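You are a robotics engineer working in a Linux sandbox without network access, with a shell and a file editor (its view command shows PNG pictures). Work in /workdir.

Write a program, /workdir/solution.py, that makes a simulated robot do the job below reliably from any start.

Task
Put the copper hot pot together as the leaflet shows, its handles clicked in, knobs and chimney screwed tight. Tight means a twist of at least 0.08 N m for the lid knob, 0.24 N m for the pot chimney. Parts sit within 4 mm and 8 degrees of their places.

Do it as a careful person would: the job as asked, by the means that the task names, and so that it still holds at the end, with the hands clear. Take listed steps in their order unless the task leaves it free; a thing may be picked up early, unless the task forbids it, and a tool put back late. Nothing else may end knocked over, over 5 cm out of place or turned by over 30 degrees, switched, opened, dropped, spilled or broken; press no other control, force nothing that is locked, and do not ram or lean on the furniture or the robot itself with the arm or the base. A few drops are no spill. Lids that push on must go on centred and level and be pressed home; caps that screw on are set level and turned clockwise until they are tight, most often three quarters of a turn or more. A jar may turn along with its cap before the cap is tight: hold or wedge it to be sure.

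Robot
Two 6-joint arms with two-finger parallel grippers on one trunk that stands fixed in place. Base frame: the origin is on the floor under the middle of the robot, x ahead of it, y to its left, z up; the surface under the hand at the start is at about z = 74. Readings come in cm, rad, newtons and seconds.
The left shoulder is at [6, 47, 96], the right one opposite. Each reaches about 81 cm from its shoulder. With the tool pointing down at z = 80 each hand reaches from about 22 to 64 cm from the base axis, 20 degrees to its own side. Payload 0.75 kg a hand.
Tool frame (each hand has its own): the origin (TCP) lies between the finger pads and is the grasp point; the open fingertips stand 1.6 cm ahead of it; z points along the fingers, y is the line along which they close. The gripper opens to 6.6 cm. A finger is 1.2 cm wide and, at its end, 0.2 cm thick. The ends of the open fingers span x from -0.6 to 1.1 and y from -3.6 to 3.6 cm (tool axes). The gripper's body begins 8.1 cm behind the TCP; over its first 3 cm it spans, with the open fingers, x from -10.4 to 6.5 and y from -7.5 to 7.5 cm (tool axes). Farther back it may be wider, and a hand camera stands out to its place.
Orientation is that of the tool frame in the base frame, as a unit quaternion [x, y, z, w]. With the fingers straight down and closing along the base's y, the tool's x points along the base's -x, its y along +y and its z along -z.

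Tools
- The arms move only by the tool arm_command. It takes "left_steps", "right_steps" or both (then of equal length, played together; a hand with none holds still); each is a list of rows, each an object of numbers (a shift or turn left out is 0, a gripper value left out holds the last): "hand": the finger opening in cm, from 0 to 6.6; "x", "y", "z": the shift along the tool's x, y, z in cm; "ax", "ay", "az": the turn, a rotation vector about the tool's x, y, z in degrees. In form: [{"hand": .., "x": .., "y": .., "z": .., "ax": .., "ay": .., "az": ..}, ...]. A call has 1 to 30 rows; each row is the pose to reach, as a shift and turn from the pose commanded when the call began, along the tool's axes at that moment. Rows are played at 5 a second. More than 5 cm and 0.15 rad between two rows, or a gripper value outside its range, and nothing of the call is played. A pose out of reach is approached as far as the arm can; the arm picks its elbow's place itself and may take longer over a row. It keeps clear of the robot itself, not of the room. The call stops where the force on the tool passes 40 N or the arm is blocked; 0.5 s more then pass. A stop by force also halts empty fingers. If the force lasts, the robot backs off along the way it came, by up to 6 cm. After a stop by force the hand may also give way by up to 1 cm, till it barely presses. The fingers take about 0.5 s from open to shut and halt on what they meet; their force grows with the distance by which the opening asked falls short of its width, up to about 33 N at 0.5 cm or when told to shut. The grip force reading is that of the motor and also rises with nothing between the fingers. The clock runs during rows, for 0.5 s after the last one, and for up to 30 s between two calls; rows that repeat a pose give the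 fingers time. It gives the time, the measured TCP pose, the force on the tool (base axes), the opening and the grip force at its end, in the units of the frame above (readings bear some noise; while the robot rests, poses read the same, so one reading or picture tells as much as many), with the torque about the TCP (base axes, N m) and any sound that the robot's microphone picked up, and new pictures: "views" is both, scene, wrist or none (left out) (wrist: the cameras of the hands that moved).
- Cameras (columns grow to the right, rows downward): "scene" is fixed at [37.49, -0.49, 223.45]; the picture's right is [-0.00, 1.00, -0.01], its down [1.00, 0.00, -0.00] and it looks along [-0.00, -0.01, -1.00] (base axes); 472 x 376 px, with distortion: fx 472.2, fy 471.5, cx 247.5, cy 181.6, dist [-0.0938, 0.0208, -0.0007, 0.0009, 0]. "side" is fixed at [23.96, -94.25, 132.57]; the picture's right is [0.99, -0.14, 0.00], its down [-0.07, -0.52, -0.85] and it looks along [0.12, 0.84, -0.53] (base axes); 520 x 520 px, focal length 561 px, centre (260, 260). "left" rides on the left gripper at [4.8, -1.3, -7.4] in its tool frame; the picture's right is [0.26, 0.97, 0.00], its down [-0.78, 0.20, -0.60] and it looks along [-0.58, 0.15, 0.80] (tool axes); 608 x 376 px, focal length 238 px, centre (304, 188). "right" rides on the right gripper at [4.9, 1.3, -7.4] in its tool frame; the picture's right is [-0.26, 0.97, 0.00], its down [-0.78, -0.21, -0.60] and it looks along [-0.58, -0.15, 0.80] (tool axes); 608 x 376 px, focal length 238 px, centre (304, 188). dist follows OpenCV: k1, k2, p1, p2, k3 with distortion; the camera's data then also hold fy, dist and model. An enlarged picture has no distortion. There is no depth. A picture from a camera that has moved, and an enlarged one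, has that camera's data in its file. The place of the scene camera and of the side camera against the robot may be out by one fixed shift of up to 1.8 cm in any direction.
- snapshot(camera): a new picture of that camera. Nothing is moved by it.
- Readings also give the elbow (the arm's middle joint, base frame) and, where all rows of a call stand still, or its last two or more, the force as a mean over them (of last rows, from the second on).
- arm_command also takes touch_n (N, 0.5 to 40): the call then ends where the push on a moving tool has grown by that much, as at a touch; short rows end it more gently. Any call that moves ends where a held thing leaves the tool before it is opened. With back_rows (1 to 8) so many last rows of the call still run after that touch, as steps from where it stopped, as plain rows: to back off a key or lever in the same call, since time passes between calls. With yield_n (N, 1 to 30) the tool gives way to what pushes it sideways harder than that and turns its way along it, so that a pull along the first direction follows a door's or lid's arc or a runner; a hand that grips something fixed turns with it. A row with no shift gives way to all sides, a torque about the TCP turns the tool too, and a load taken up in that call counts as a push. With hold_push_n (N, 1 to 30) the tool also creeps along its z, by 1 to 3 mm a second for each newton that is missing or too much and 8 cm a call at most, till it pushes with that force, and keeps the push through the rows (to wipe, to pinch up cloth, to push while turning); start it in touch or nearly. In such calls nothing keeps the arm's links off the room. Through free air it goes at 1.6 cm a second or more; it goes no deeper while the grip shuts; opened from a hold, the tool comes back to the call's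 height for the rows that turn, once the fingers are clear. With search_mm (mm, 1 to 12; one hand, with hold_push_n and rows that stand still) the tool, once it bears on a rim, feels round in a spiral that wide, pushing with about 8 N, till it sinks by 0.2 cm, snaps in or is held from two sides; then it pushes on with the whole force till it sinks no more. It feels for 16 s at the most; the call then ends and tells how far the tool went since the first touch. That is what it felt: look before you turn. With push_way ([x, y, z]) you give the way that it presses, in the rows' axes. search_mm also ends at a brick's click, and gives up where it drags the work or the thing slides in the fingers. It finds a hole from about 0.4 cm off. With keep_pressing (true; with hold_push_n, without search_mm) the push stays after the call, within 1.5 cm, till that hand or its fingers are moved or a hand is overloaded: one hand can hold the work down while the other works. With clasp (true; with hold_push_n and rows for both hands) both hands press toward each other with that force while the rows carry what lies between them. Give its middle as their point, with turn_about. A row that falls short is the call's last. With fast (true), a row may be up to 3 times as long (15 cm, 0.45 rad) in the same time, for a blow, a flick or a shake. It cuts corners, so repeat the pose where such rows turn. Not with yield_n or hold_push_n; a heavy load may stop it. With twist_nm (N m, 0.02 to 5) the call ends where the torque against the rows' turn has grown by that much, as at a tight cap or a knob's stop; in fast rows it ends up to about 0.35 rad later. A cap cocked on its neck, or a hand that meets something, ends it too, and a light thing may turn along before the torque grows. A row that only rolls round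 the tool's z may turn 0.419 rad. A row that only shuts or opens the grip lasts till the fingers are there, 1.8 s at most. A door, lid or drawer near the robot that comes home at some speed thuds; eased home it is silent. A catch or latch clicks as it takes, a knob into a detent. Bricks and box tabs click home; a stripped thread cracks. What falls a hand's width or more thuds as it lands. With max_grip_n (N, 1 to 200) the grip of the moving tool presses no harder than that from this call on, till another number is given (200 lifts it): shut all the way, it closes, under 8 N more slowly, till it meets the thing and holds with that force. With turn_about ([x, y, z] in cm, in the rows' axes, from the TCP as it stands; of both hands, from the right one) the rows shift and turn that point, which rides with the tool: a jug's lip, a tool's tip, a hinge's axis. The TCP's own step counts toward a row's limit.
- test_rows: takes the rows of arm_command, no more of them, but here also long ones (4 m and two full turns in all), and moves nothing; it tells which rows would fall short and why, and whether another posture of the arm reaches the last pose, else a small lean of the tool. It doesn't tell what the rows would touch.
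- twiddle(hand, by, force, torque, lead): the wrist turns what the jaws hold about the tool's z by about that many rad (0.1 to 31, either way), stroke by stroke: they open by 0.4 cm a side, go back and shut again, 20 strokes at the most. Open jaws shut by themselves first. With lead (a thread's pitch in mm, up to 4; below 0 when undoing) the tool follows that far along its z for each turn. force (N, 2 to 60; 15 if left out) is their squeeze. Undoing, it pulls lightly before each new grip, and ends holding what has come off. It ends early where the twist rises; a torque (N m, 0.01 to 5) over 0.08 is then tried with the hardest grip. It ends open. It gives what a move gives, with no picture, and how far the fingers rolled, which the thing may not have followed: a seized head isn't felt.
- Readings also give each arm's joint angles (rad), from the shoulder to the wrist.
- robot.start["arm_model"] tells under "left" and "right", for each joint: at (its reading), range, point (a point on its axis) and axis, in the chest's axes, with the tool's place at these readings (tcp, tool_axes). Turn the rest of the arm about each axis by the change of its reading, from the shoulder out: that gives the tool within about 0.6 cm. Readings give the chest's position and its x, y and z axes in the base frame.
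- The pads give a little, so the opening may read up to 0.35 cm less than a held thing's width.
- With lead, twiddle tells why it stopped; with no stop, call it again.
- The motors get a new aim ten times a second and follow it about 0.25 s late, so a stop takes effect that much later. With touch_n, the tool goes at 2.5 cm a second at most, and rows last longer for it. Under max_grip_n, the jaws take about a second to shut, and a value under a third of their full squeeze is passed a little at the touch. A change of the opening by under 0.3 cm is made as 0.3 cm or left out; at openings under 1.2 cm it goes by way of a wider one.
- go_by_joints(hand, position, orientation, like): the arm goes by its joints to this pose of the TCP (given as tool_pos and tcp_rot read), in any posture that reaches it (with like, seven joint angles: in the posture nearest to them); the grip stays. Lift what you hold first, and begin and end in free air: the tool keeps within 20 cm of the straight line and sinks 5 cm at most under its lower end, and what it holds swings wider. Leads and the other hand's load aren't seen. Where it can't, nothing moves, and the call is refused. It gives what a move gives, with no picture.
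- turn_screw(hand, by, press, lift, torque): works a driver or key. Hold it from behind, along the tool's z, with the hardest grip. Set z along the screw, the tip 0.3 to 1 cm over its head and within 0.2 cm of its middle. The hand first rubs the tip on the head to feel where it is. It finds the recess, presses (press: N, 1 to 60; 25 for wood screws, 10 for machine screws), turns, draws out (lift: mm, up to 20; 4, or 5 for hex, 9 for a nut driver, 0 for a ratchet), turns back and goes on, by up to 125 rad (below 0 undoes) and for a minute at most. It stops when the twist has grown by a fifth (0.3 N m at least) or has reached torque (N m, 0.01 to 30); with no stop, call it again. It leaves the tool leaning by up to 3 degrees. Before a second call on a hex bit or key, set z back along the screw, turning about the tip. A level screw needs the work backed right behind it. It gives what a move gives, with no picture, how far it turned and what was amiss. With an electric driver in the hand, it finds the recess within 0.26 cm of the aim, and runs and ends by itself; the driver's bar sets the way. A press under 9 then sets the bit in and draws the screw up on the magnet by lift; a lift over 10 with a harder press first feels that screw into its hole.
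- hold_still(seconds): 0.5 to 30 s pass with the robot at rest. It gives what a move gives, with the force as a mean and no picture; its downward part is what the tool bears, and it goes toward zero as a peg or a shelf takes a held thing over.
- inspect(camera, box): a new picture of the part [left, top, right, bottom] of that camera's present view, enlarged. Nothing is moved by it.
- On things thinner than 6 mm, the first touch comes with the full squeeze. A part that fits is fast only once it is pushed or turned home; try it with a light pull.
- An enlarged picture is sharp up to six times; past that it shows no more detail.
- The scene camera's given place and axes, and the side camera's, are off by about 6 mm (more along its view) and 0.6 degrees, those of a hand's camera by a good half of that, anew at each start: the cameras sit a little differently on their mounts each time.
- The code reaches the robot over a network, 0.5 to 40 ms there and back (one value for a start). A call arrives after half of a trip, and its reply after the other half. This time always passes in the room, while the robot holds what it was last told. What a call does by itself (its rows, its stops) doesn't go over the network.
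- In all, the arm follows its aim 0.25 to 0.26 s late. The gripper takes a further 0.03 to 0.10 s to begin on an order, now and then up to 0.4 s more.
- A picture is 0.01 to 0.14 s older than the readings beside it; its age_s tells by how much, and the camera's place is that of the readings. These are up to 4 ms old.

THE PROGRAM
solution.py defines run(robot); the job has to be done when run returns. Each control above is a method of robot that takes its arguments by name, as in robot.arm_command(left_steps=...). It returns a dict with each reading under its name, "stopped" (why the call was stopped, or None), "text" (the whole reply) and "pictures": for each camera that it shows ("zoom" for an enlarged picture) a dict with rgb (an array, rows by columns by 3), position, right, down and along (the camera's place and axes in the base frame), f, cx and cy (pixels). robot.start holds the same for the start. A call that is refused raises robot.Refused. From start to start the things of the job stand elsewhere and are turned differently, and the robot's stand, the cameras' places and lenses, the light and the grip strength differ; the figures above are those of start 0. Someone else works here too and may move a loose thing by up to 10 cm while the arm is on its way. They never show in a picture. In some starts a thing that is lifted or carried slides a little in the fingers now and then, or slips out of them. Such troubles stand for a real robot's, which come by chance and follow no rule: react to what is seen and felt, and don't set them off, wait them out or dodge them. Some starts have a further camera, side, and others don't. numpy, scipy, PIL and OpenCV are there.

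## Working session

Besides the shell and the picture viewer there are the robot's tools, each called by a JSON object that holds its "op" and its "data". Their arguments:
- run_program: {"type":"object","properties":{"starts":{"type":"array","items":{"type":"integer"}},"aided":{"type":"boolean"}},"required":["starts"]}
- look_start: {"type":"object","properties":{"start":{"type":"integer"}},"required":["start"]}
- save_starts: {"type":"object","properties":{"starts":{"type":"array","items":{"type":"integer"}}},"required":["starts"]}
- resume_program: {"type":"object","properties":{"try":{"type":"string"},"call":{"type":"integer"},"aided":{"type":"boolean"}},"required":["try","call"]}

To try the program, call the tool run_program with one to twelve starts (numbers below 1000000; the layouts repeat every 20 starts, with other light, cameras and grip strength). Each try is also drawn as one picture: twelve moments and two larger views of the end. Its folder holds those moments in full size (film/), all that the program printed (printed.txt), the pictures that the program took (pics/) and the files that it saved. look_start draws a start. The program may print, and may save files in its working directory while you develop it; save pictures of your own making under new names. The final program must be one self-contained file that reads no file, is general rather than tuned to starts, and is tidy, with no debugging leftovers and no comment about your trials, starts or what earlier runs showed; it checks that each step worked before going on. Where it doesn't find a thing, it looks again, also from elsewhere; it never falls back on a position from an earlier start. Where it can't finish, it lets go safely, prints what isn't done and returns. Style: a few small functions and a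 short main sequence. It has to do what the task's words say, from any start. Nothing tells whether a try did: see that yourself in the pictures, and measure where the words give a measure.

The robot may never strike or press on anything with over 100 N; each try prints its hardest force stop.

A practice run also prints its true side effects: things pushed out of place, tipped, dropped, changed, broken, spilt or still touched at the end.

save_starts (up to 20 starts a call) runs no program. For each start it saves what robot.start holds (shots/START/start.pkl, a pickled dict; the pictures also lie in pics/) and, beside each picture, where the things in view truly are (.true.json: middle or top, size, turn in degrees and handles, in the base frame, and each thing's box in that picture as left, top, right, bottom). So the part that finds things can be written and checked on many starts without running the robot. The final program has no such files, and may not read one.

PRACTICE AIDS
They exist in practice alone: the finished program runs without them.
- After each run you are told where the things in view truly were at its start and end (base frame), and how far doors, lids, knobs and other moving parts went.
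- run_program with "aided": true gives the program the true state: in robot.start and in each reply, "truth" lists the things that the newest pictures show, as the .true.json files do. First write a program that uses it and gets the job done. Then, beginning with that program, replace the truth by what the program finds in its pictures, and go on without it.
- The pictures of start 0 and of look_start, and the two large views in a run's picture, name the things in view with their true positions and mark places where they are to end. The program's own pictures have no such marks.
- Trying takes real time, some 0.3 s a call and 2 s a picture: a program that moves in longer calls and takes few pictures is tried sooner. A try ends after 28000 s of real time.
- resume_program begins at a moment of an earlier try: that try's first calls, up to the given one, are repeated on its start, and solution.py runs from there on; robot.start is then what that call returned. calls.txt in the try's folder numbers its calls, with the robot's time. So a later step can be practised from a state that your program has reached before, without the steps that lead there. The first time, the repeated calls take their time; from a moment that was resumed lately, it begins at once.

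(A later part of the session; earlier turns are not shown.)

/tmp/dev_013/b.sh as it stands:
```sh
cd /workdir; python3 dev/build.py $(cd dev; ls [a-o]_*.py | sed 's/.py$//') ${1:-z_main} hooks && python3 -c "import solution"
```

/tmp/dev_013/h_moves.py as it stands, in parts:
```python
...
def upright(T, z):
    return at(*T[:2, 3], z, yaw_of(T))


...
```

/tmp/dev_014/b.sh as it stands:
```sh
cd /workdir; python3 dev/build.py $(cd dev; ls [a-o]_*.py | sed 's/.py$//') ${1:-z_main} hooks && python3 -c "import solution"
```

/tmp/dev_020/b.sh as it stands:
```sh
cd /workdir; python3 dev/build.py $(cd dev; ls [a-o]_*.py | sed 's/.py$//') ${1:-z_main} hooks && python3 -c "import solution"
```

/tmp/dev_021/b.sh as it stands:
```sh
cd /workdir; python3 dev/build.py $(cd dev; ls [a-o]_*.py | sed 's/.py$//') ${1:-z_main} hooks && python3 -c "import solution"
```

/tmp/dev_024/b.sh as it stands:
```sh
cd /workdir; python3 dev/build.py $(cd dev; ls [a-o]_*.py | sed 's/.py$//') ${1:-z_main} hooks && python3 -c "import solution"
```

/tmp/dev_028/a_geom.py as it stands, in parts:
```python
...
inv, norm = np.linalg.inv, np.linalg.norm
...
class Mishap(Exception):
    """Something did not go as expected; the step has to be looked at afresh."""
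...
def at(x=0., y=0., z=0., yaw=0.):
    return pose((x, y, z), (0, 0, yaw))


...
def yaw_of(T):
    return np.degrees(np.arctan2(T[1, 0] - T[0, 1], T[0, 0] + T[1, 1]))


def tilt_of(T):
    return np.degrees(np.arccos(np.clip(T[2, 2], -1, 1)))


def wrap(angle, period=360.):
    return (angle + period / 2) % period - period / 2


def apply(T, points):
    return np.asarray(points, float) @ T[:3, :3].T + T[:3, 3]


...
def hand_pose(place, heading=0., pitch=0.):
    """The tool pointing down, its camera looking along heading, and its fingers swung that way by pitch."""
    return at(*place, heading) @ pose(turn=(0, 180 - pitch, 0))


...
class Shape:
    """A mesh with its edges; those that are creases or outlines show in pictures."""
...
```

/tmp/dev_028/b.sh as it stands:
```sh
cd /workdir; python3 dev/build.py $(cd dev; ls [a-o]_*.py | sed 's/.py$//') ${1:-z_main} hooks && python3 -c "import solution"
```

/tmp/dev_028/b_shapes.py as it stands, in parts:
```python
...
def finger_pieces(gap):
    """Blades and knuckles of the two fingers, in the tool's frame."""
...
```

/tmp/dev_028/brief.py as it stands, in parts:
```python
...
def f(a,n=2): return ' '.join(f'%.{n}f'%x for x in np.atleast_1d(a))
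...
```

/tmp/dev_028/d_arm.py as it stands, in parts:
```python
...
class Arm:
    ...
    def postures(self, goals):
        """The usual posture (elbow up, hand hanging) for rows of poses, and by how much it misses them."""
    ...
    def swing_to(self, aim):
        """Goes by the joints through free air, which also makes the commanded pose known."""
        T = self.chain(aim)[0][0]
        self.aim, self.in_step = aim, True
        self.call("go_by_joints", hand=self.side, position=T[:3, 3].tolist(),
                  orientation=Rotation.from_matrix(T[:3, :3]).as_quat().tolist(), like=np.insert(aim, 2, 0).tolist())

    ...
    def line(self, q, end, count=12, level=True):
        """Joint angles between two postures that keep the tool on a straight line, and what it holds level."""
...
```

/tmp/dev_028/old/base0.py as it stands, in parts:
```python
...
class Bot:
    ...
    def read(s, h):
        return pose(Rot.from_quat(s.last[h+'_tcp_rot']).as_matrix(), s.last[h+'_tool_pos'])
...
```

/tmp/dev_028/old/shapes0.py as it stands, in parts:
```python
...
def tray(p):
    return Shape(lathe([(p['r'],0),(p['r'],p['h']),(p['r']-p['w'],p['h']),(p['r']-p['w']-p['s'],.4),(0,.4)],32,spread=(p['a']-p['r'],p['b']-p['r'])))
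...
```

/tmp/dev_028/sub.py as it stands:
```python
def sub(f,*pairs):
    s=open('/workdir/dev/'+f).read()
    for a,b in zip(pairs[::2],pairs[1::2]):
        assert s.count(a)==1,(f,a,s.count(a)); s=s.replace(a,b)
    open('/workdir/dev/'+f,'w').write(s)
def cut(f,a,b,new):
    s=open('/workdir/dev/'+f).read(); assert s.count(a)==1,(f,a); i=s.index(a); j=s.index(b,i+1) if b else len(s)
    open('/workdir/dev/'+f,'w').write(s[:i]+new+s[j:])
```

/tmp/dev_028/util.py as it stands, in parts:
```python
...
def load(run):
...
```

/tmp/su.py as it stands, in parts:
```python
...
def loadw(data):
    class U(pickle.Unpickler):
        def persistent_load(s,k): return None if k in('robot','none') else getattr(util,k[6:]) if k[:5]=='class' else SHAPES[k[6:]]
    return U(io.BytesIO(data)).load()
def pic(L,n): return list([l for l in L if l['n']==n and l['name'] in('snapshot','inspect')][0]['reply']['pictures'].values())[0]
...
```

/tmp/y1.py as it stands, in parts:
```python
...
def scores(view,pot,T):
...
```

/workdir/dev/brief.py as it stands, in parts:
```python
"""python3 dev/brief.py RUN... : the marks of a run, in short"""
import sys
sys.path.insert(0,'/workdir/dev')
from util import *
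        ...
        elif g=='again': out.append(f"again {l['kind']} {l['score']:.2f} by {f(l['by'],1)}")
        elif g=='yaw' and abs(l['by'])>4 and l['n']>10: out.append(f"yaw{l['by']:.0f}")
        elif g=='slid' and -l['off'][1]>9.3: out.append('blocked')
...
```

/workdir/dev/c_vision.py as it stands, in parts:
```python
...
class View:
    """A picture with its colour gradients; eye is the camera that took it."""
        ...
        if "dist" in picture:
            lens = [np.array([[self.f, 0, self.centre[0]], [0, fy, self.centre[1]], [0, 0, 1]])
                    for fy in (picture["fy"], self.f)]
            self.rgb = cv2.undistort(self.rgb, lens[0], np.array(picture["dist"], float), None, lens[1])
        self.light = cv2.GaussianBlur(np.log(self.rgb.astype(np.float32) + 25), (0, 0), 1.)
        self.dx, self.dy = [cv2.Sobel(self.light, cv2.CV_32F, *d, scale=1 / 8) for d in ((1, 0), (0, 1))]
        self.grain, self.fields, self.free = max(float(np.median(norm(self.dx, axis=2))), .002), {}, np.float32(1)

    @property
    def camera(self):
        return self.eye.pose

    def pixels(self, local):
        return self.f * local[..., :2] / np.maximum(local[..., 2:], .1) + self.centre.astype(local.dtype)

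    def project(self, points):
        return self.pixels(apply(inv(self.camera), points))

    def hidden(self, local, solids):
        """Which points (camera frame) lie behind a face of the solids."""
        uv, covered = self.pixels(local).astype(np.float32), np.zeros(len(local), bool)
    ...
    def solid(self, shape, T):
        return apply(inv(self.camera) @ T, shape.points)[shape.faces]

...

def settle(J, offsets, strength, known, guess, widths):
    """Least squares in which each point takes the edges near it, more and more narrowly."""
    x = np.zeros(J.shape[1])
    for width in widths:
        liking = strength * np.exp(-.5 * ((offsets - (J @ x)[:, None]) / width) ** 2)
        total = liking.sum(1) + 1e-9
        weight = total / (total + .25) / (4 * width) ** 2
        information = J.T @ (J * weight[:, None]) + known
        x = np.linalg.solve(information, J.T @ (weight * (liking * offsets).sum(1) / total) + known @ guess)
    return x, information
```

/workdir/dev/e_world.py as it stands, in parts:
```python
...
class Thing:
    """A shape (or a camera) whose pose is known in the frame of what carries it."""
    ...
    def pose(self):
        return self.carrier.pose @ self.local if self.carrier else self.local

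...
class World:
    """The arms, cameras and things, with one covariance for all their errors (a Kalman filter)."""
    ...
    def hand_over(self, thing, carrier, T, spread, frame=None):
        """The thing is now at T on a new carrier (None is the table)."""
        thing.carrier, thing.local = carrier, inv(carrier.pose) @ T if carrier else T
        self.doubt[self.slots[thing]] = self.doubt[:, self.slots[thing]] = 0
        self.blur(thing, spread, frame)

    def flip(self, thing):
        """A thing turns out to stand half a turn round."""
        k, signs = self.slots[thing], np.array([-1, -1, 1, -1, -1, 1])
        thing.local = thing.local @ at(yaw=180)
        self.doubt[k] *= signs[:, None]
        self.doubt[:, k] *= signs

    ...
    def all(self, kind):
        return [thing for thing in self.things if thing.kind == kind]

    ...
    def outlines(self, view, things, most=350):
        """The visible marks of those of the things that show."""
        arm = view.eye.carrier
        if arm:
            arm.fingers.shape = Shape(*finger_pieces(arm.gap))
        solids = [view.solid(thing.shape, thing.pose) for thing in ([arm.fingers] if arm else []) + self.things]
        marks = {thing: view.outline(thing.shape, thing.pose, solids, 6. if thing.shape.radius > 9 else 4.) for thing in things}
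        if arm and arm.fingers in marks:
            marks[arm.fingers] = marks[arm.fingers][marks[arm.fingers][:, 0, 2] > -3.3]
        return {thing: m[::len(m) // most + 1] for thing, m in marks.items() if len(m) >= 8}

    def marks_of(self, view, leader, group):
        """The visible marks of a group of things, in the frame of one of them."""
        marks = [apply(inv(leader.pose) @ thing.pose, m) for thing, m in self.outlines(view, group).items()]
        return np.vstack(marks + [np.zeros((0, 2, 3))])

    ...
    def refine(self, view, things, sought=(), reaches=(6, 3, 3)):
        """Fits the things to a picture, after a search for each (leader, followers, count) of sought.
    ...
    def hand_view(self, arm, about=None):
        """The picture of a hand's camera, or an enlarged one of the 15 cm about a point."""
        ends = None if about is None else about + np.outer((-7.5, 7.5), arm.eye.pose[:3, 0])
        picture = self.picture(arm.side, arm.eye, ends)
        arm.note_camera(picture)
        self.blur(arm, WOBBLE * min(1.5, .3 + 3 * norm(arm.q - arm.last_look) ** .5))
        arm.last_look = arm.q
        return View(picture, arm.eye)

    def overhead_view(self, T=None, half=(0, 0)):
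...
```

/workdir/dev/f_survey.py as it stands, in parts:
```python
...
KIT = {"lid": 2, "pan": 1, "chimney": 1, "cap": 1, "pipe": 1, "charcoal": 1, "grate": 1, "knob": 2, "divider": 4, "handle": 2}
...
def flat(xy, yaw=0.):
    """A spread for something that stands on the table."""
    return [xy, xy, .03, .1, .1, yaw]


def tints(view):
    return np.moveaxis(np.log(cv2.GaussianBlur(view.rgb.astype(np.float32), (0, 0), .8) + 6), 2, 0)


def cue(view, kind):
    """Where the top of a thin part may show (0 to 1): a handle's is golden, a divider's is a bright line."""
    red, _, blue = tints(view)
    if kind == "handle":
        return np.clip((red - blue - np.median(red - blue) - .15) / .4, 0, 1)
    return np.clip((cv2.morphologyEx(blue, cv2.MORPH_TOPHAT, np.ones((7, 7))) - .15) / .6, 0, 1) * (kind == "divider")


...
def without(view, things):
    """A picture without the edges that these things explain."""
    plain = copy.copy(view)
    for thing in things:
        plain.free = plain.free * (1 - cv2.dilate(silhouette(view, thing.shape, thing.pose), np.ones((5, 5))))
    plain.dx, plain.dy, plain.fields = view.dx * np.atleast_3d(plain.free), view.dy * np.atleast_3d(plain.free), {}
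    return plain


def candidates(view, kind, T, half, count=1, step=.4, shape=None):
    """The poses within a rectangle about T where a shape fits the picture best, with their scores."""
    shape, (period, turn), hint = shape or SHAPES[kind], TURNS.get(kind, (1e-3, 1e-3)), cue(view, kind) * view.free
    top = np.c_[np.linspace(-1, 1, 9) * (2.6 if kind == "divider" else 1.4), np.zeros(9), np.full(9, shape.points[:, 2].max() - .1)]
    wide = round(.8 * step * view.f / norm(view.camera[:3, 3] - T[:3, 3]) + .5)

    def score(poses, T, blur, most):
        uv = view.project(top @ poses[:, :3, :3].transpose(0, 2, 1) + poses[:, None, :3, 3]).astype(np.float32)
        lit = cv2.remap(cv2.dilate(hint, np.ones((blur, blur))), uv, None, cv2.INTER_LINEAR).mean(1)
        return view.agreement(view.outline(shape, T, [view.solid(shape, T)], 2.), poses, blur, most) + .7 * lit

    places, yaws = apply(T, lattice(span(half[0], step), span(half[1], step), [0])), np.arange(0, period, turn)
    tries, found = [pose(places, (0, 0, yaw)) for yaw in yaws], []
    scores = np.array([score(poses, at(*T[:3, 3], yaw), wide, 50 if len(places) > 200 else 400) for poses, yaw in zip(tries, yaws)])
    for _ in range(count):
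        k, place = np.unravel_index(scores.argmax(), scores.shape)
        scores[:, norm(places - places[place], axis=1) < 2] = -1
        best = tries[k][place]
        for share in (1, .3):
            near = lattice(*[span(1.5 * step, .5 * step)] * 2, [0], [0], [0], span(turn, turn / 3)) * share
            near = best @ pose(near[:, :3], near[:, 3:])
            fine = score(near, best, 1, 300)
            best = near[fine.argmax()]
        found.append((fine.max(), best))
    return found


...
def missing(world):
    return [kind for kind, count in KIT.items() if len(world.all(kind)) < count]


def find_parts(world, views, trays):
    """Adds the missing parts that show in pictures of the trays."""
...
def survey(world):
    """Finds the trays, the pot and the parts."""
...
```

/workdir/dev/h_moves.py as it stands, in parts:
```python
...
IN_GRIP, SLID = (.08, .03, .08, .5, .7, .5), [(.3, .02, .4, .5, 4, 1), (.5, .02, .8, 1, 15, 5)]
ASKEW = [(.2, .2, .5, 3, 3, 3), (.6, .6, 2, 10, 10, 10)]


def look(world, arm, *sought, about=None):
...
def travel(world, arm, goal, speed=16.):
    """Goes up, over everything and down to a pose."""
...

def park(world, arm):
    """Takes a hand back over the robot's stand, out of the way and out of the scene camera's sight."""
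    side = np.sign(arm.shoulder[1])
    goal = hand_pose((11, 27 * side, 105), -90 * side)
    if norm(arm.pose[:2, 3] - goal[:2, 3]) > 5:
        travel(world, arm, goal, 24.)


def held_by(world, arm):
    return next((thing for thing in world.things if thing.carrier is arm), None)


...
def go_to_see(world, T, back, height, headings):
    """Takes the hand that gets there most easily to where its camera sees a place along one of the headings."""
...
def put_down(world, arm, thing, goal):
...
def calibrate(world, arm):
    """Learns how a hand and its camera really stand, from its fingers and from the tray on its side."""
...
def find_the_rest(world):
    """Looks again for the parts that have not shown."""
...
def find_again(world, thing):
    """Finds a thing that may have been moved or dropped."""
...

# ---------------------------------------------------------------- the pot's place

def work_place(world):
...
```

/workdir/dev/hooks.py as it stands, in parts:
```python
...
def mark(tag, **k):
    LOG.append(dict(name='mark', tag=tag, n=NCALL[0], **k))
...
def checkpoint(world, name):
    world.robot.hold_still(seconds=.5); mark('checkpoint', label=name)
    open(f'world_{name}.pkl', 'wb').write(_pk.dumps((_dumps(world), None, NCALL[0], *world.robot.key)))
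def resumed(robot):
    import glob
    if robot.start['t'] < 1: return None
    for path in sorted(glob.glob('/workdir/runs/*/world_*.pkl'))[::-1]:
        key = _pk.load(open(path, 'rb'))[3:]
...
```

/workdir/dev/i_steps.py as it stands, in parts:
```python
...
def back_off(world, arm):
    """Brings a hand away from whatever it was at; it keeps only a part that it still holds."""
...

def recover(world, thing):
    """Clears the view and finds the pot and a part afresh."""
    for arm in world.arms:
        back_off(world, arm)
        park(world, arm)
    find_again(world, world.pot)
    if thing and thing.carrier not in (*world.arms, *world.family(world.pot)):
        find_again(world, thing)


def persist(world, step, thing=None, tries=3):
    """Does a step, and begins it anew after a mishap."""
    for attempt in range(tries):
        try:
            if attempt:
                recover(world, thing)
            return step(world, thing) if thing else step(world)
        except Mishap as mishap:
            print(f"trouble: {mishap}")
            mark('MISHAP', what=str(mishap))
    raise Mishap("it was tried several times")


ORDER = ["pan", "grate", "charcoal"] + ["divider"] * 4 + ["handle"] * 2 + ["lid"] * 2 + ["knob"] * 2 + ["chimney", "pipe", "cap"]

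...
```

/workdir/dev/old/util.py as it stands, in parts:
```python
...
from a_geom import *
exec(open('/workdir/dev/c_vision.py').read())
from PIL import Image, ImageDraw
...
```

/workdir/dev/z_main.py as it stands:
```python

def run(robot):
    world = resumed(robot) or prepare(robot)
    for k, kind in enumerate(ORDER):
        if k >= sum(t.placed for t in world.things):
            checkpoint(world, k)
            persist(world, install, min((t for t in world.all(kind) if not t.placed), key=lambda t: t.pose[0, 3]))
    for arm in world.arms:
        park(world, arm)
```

```bash
cd /workdir && cat > /tmp/e3.py <<'E'
import sys; sys.path.insert(0,'/workdir/dev')
from sub import *
sub('c_vision.py','''def settle(J,''','''class Views(list):
    """Pictures from several sides, each with marks of its own, that are searched as one."""

    search = View.search

    def agreement(self, marks, poses, blur=1.):
        return np.mean([view.agreement(own, poses, blur) for view, own in zip(self, marks)], 0)


def settle(J,''')
sub('h_moves.py','''# ---------------------------------------------------------------- the pot's place
''','''def size_up(world, thing):
    """Looks from two sides at a part that has fallen: it may stand raised or askew, a divider on its cut edge."""
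    T, family, views, found = thing.pose, world.family(thing), Views(), []
    for headings in ((90, 270), (0, 180)):
        arm = go_to_see(world, T @ at(*thing.shape.middle[:2]), 5, thing.shape.middle[2] + thing.shape.radius + 5, headings)
        views.append(world.hand_view(arm))
        world.refine(views[-1], [t for t in world.things if t not in family])
        views[-1].eye = Thing("camera", views[-1].camera)
    stances = [(np.eye(4), flat(.6, 3), .1), (at(z=.7), (.6, .6, .6, 6, 6, 3), 0)]
    for stance, spread, favour in stances + [(ON_CUT_EDGE, (.8, .3, .05, 1.5, 1, 3), .05)] * (thing.kind == "divider"):
        world.hand_over(thing, thing.carrier, T @ stance, spread)
        marks = [apply(stance, world.marks_of(view, thing, family)) for view in views]
        motion = views.search(marks, T, np.diag(spread) ** 2, 3000)
        best = T @ pose(motion[:3], motion[3:])
        found.append((views.agreement(marks, best[None])[0] + favour, best @ stance, np.multiply(spread, .3)))
    score, best, spread = max(found, key=lambda one: one[0])
    mark('stance', kind=thing.kind, scores=np.array([one[0] for one in found]), z=best[2, 3] - T[2, 3], tilt=tilt_of(best))
    if score < .35:
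        raise Mishap(f"the {thing.kind} does not stand")
    world.hand_over(thing, thing.carrier, best, spread, upright(best, best[2, 3]))


# ---------------------------------------------------------------- the pot's place
''','''ASKEW = [(.2, .2, .5, 3, 3, 3), (.6, .6, 2, 10, 10, 10)]
''','''ASKEW = [(.2, .2, .5, 3, 3, 3), (.6, .6, 2, 10, 10, 10)]
ON_CUT_EDGE = pose((-1.78, 0, .49), (0, 44.3, 0))
''')
cut('i_steps.py','def recover(','def persist','''def recover(world, thing):
    """Clears the view and finds the pot and a part afresh."""
    for arm in world.arms:
        back_off(world, arm)
        park(world, arm)
    find_again(world, world.pot)
    if thing and thing.carrier not in (*world.arms, *world.family(world.pot)):
        find_again(world, thing)
        if thing.home is not None:
            size_up(world, thing)


''')
sub('i_steps.py','def persist(world, step, thing=None, tries=3):','def persist(world, step, thing=None, tries=5):')
cut('i_steps.py','ORDER = [',None,'''def withdraw(world, arm):
    """Frees a hand, putting back what it still holds, and takes it away."""
    for _ in range(3):
        try:
            back_off(world, arm)
            if thing := held_by(world, arm):
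                put_down(world, arm, thing, thing.home)
            return park(world, arm)
        except Mishap as mishap:
            print(f"trouble: {mishap}")


# ---------------------------------------------------------------- the job

ORDER = ["pan", "grate", "charcoal"] + ["divider"] * 4 + ["handle"] * 2 + ["lid"] * 2 + ["knob"] * 2 + ["chimney", "pipe", "cap"]


def prepare(world):
    """Takes the hands out of the scene camera's sight, and finds out how all things stand."""
    for arm in world.arms:
        arm.swing_to(arm.postures(parking_place(arm)[None])[0][0])
    survey(world)
    for arm in world.arms:
        calibrate(world, arm)
    find_the_rest(world)
    persist(world, find_door)


def next_part(world, kind):
    return min((thing for thing in world.all(kind) if not thing.placed), key=lambda thing: thing.pose[0, 3])
''')
sub('h_moves.py','''def park(world, arm):
    """Takes a hand back over the robot's stand, out of the way and out of the scene camera's sight."""
    side = np.sign(arm.shoulder[1])
    goal = hand_pose((11, 27 * side, 105), -90 * side)
    if norm(arm.pose[:2, 3] - goal[:2, 3]) > 5:
        travel(world, arm, goal, 24.)
''','''def parking_place(arm):
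    """Over the robot's stand, out of the way and out of the scene camera's sight."""
    side = np.sign(arm.shoulder[1])
    return hand_pose((11, 27 * side, 105), -90 * side)


def park(world, arm):
    if norm((arm.pose - parking_place(arm))[:2, 3]) > 5:
        travel(world, arm, parking_place(arm), 24.)
''')
open('/workdir/dev/z_main.py','w').write('''

def run(robot):
    world = resumed(robot)
    to_do = list(ORDER[sum(t.placed for t in world.things):] if world else ORDER)
    try:
        if not world:
            world = World(robot)
            prepare(world)
        while to_do:
            checkpoint(world, len(ORDER) - len(to_do))
            persist(world, install, next_part(world, to_do[0]))
            to_do.pop(0)
    except Mishap as mishap:
        print(f"given up: {mishap}")
    for arm in world.arms:
        withdraw(world, arm)
    print(f"not done: {', '.join(to_do)}" if to_do else "the hot pot is put together")
''')
sub('brief.py',"        elif g=='yaw'","""        elif g=='stance': out.append(f"stance {f(l['scores'])} z{l['z']:.1f} t{l['tilt']:.0f}")
        elif g=='yaw'""")
E
python3 /tmp/e3.py; cat > dev/z_p3.py <<'E'


def run(robot):
    world = resumed(robot)
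    lost = [t for t in world.things if t.carrier is None and t.kind not in ('pot', 'tray')]
    truth = {t['centre'][0]: t for t in robot.snapshot(camera='scene')['truth']}
    for t in lost:
        if t.kind == 'divider':
            y = [d['yaw'] for d in truth.values() if d['name'] == 'broth divider'][0]
            if abs(wrap(yaw_of(t.pose) - y)) > 90: world.flip(t)
    rolled = [d for d in truth.values() if d['name'] == 'broth divider' and d['tilt'] > 30][0]
    r = min(world.all('divider'), key=lambda t: abs(t.pose[0, 3] - .4 - rolled['centre'][0]))
    for t in lost:
        t.home = t.pose
        if t is not r:
            find_again(world, t)
            if t.kind != 'divider':
                size_up(world, t)
                for arm in world.arms: park(world, arm)
    recover(world, r)
    checkpoint(world, 'sized')
    persist(world, install, r, 2)
    for arm in world.arms: withdraw(world, arm)
E
bash dev/b.sh z_p3
```

```text
(no output)
```

{"op": "resume_program", "data": {"try": "028_start5", "call": 149, "aided": true}}

```text
start 5: the program ran to its end; ended at 412 s after 85 calls; force stops 0; side effects: none; picture: runs/031_start5/film.png
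truly, at the start (base frame, cm): copper hot pot middle [46.4, 1.9, 81.2], turned -90.0 degrees; ash pan middle [27.5, 26.5, 76.0], turned 180.0 degrees; fire grate middle [29.8, -21.0, 78.5], turned -82.0 degrees; charcoal stick middle [31.0, -29.9, 78.1], turned -82.0 degrees; broth divider middle [30.6, -42.2, 76.9], turned -82.0 degrees; broth divider middle [34.6, -41.7, 76.9], turned -82.0 degrees; broth divider middle [38.5, -41.1, 76.9], turned -82.0 degrees; broth divider middle [42.5, -40.6, 76.9], turned -82.0 degrees; half lid middle [37.5, 27.5, 75.9], turned -90.0 degrees; half lid middle [50.3, 27.5, 75.9], turned -90.0 degrees; draught pipe middle [51.2, -19.2, 76.9], turned -82.0 degrees; damper cap middle [49.6, -29.5, 76.1], turned -82.0 degrees; loop handle middle [42.0, 44.5, 77.3], turned -90.0 degrees; loop handle middle [51.0, 44.5, 77.3], turned -90.0 degrees; lid knob middle [27.0, 44.5, 75.7], turned -90.0 degrees; lid knob middle [33.0, 44.5, 75.7], turned -90.0 degrees
truly, at the end (base frame, cm): copper hot pot middle [46.4, 1.9, 81.2], turned -90.0 degrees; ash pan middle [27.5, 26.5, 76.0], turned -180.0 degrees; fire grate middle [29.7, -21.1, 78.5], turned -82.0 degrees; charcoal stick middle [30.9, -30.1, 78.1], turned -82.0 degrees; broth divider middle [30.6, -42.2, 76.9], turned -80.0 degrees; broth divider middle [41.7, -2.8, 82.5], turned -135.0 degrees; broth divider middle [38.6, -41.2, 76.9], turned -80.0 degrees; broth divider middle [42.5, -40.7, 76.9], turned -83.0 degrees; half lid middle [37.5, 27.5, 75.9], turned -90.0 degrees; half lid middle [50.3, 27.5, 75.9], turned -90.0 degrees; draught pipe middle [51.2, -19.2, 76.9], turned -82.0 degrees; damper cap middle [49.6, -29.5, 76.1], turned -82.0 degrees; loop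 handle middle [42.0, 44.5, 77.3], turned -90.0 degrees; loop handle middle [51.1, 44.5, 77.3], turned -90.0 degrees; lid knob middle [27.3, 44.4, 75.7], turned -90.0 degrees; lid knob middle [33.0, 44.5, 75.7], turned -90.0 degrees
```

```bash
cd /workdir && python3 dev/brief.py 031_start5; cat runs/031_start5/printed.txt; python3 - <<'E'
import sys
sys.path.insert(0,'/workdir/dev')
from util import *
L=pickle.load(open('runs/031_start5/log.pkl','rb'))
for l in L:
    if l['tag']=='plan': print(l['n'],l['cost'])
    if l['name'] in('snapshot','inspect') and l['n']>190: print(l['n'],l['who'][-5:],end='; ')
E
```

```text
031_start5 again charcoal 0.69 by -0.0 0.0 stance 0.83 0.72 z-0.0 t0 again grate 0.48 by 0.1 -0.0 stance 0.59 0.48 z0.0 t0 again knob 0.84 by 0.1 0.0 stance 0.76 0.67 z0.0 t0 again divider 1.38 by 0.1 -0.1 again divider 1.37 by 0.1 -0.1 again divider 1.35 by 0.1 -0.1 again handle 1.24 by -0.2 0.1 stance 0.79 0.70 z-0.0 t0 again handle 1.29 by -0.1 0.1 stance 0.73 0.70 z-0.0 t0 again pot 0.59 by -0.1 -0.0 again divider 0.71 by -0.4 0.7 stance 0.42 0.38 0.54 z0.4 t43 
 ksized@197 t360 moved@202 divider 0.1 -0.1 -0.0 0.0 -2.1 2.4 peck+(0.07) divider 0.4 0.0 -0.2 /0d
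191 ['recover', 'find_again', 'views_of', 'overhead_view', 'picture']; 194 ['recover', 'size_up', 'hand_view', 'picture']; 196 ['recover', 'size_up', 'hand_view', 'picture']; 197 [3185.72 3849.54 3678.76    2.89]
200 ['fetch', 'take', 'look', 'hand_view', 'picture']; 202 ['fetch', 'take', 'look', 'hand_view', 'picture']; 208 ['fetch', 'lift', 'look', 'hand_view', 'picture']; 208 [3675.08 5535.32 4241.14    2.89]
212 ['bring_in', 'lower_in', 'look', 'hand_view', 'picture']; 215 ['bring_in', 'lower_in', 'look', 'hand_view', 'picture']; 219 ['lower_in', 'line_up', 'look', 'hand_view', 'picture']; 222 ['lower_in', 'line_up', 'look', 'hand_view', 'picture']; 227 ['bring_in', 'lower_in', 'look', 'hand_view', 'picture']; 232 ['persist', 'install', 'look', 'hand_view', 'picture']; 
```

```bash
cd /workdir && sed -i 's/(ON_CUT_EDGE, (.8, .3, .05, 1.5, 1, 3), .05)/(ON_CUT_EDGE, (1, .5, .05, 1.5, 1, 3), .05)/' dev/h_moves.py && cat > /tmp/su2.py <<'E'
import sys
sys.path.insert(0,'/tmp')
from su import *
for run in ('029_start5','030_start13'):
    L=load(run)
    for f in sorted(glob.glob(f'runs/{run}/v_*.pkl'))[:6]:
        n=int(f[-7:-4]); data,k,side=pickle.load(open(f,'rb')); out=[]; t0=time.time()
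        if side=='scene': continue
        for kind in KIT:
            w=loadw(data); tray=w.things[k]; arm=getattr(w,side)
            c=[t for t in w.all(kind) if norm(t.pose[:2,3]-tray.pose[:2,3])<21]
            if not c: continue
            t=c[0]; v=View(pic(L,n),arm.eye)
            for x in w.family(t): w.things.remove(x)
            find_parts(w,[v],[tray])
            out.append(f"{kind} "+('MISS' if missing(w) else '%.1f'%norm(w.all(kind)[-1].pose[:2,3]-t.pose[:2,3])))
        print(run,n,out,'%.0fs'%(time.time()-t0),flush=True)
E
python3 /tmp/su2.py
```

```text
029_start5 201 ['lid 0.4', 'pan 0.1', 'knob 0.5', 'handle 0.6'] 6s
029_start5 203 ['lid 0.1', 'pan 0.3', 'knob 1.2', 'handle 0.8'] 6s
029_start5 207 ['chimney MISS', 'cap 0.3', 'pipe 0.5', 'charcoal 0.1', 'grate 0.0', 'divider 14.1'] 3s
029_start5 209 ['chimney 0.3', 'cap 0.3', 'pipe 0.4', 'charcoal MISS', 'grate MISS', 'divider 25.7'] 3s
030_start13 191 ['chimney MISS', 'cap 0.3', 'pipe 0.3', 'charcoal 0.1', 'grate 9.6', 'divider 30.7'] 3s
030_start13 193 ['chimney 0.3', 'cap 0.2', 'pipe 0.3', 'charcoal 5.4', 'grate 9.7', 'divider 0.3'] 3s
030_start13 197 ['lid 0.1', 'pan 0.1', 'knob 0.4', 'handle 0.4'] 6s
030_start13 199 ['lid 0.2', 'pan 0.2', 'knob 1.0', 'handle 1.0'] 6s
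```

```bash
cd /workdir && cat > /tmp/e4.py <<'E'
import sys; sys.path.insert(0,'/workdir/dev')
from sub import *
sub('e_world.py','''        if arm:
            arm.fingers.shape = Shape(*finger_pieces(arm.gap))
        solids = [view.solid(thing.shape, thing.pose) for thing in ([arm.fingers] if arm else []) + self.things]
''','''        solids = [view.solid(thing.shape, thing.pose) for thing in view.fingers + self.things]
''','''        arm = view.eye.carrier
        solids''','''        solids''','''        if arm and arm.fingers in marks:
            marks[arm.fingers] = marks[arm.fingers][marks[arm.fingers][:, 0, 2] > -3.3]
''','''        marks = {thing: m[m[:, 0, 2] > -3.3] if thing in view.fingers else m for thing, m in marks.items()}
''','''        arm.last_look = arm.q
        return View(picture, arm.eye)
''','''        arm.last_look, arm.fingers.shape = arm.q, Shape(*finger_pieces(arm.gap))
        return View(picture, arm.eye)
''')
sub('c_vision.py','''    def pixels(self, local):''','''    @property
    def fingers(self):
        return [self.eye.carrier.fingers] if self.eye.carrier else []

    def pixels(self, local):''')
sub('f_survey.py','''    for thing in things:
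        plain.free''','''    for thing in things + view.fingers:
        plain.free''','''    """Where the top of a thin part may show (0 to 1): a handle's is golden, a divider's is a bright line."""
    red, _, blue = tints(view)
    if kind == "handle":
        return np.clip((red - blue - np.median(red - blue) - .15) / .4, 0, 1)
    return np.clip((cv2.morphologyEx(blue, cv2.MORPH_TOPHAT, np.ones((7, 7))) - .15) / .6, 0, 1) * (kind == "divider")
''','''    """Where the top of a thin part may show from afar (0 to 1): a handle's is golden, a divider's is a bright line."""
    red, _, blue = tints(view)
    if view.fingers or kind not in ("handle", "divider"):
        return np.zeros_like(red)
    if kind == "handle":
        return np.clip((red - blue - np.median(red - blue) - .15) / .4, 0, 1)
    return np.clip((cv2.morphologyEx(blue, cv2.MORPH_TOPHAT, np.ones((7, 7))) - .15) / .6, 0, 1)
''')
E
python3 /tmp/e4.py; sed -i 's/t=c\[0\]; v=View/arm.fingers.shape=Shape(*finger_pieces(arm.gap)); t=c[0]; v=View/' /tmp/su2.py; python3 /tmp/su2.py; sed -n 1,30p dev/t2.py
```

```text
029_start5 201 ['lid 0.4', 'pan 0.1', 'knob 0.6', 'handle 0.1'] 6s
029_start5 203 ['lid 0.1', 'pan 0.3', 'knob 1.2', 'handle 0.3'] 6s
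029_start5 207 ['chimney MISS', 'cap 0.3', 'pipe 0.1', 'charcoal 0.1', 'grate 0.0', 'divider 2.8'] 3s
029_start5 209 ['chimney 0.3', 'cap 0.3', 'pipe 0.4', 'charcoal MISS', 'grate MISS', 'divider 27.1'] 3s
030_start13 191 ['chimney MISS', 'cap 0.3', 'pipe 0.3', 'charcoal 0.1', 'grate 9.6', 'divider 9.4'] 3s
030_start13 193 ['chimney 0.3', 'cap 0.2', 'pipe 0.3', 'charcoal MISS', 'grate 9.7', 'divider 0.3'] 3s
030_start13 197 ['lid 0.1', 'pan 0.1', 'knob 0.3', 'handle 0.3'] 6s
030_start13 199 ['lid 0.1', 'pan 0.2', 'knob 1.0', 'handle 36.1'] 6s
import sys
sys.path.insert(0,'dev')
from util import *
run=lambda s:f'{9+s//10:03d}_start{s}'
def surveyed(s):
    L=load(run(s)); w=World(Stub(L[0]['reply']))
    whole=L[3]['reply']['pictures']['scene']
    def ov(T=None,half=None):
        if T is None: return View(whole,w.overhead)
        k=6 if half[0]<15 else 4 if T[1,3]<0 else 5
        p=L[k]['reply']['pictures']['zoom']; return View(p,w.overhead)
    w.overhead_view=ov; survey(w); del w.overhead_view; return w,L
if __name__=='__main__':
  for s in map(int,sys.argv[1:]):
    t0=time.time(); w,L=surveyed(s); tt=truth_things(s); E=[]; line=''
    for t in w.things:
        c=[T for n,T in tt if n==t.kind]
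        if c:
            T=min(c,key=lambda T:norm(T[:2,3]-t.pose[:2,3])); P=TURNS.get(t.kind,(1e-3,))[0]
            E.append((t.kind,t.pose[:2,3],T[:2,3],wrap(yaw_of(t.pose)-yaw_of(T),P) if t.kind not in('grate','charcoal') else 0))
    A=np.array([np.r_[e[1],1] for e in E]); B=np.array([e[2] for e in E]); k=norm(A[:,:2]-B,axis=1)<5
    R=norm(A@np.linalg.lstsq(A[k],B[k],rcond=None)[0]-B,axis=1)
    bad=[(e[0],round(float(r),1),round(float(e[3]))) for e,r in zip(E,R) if r>.45 or abs(e[3])>4]
    low={k:(round(min([t.score for t in w.all(k)]+[9]),2),round(float(w.runner_up[k]),2)) for k in KIT}
    print(s,len(w.things),'front %.1f'%(w.front+np.median(B[:,0]-A[:,0])),bad,' '.join(f'{k} {a:.2f}/{b:.2f}' for k,(a,b) in low.items() if a-b<.2),'%.0fs'%(time.time()-t0),flush=True)
    w.robot=w.left.robot=w.right.robot=None; pickle.dump(w,open(f'/tmp/world{s}.pkl','wb'))
```

```bash
cd /workdir && cat > /tmp/e5.py <<'E'
import sys; sys.path.insert(0,'/workdir/dev')
from sub import *
sub('f_survey.py','''        found.append((fine.max(), best))
''','''        found.append((fine.max() - .15 * len(view.fingers), best))
''','''    """The poses within a rectangle about T where a shape fits the picture best, with their scores."""''',
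'''    """The poses within a rectangle about T where a shape fits the picture best, with their scores. A hand's
    picture is fuller of chance edges, so it counts for less."""''')
s=open('/workdir/dev/t2.py').read()
a=s.index('    low={'); b=s.index("    w.robot=w.left")
s=s[:a]+"    print(s,len(w.things),'front %.1f'%(w.front+np.median(B[:,0]-A[:,0])),bad,'%.0fs'%(time.time()-t0),flush=True)\n"
open('/workdir/dev/t2.py','w').write(s)
E
python3 /tmp/e5.py; bash dev/b.sh; (python3 dev/t2.py 0 2 4 6 8 10 12 14 16 18 & python3 dev/t2.py 1 3 5 7 9 11 13 15 17 19; wait) 2>&1 | tail -30; python3 dev/fake.py 0 & python3 dev/fake.py 11; wait
```

```text
0 21 front 20.1 [('divider', 0.7, 1)] 19s
1 21 front 25.0 [] 20s
3 21 front 25.0 [] 18s
2 21 front 20.4 [] 20s
5 21 front 20.4 [] 20s
4 21 front 19.9 [] 20s
7 21 front 24.9 [] 18s
6 21 front 20.1 [] 18s
9 21 front 20.3 [] 20s
8 21 front 25.0 [] 19s
10 21 front 25.5 [] 16s
11 21 front 25.3 [] 17s
13 21 front 20.1 [] 17s
12 21 front 19.9 [] 19s
15 21 front 25.1 [] 15s
14 21 front 25.1 [] 19s
17 21 front 24.7 [] 14s
16 21 front 30.0 [('divider', 0.5, 0)] 15s
19 21 front 25.2 [] 17s
18 21 front 24.9 [('divider', 0.6, 0)] 19s
0 r:pot/8 l:pan/31 r:gra/0 r:cha/0 r:div/0 r:div/0 r:div/0 r:pot/0 r:div/0 l:han/8 r:pot/0 l:han/0 l:lid/24 r:pot/0 l:lid/8 l:kno/0 r:pot/0 l:kno/0 r:chi/0 r:pip/0 r:cap/0 the hot pot is put together
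t 814 calls 500 cpu 23
11 r:pot/16 l:pan/24 r:gra/0 r:cha/0 r:div/0 r:div/0 r:div/0 r:pot/0 r:div/0 l:han/16 r:pot/0 l:han/0 l:lid/31 r:pot/0 l:lid/16 l:kno/16 r:kno/0 r:pot/0 l:kno/16 r:kno/0 r:chi/0 r:pip/8 r:cap/8 the hot pot is put together
t 825 calls 517 cpu 25
```

```bash
cd /workdir && bash dev/b.sh
```

```text
(no output)
```

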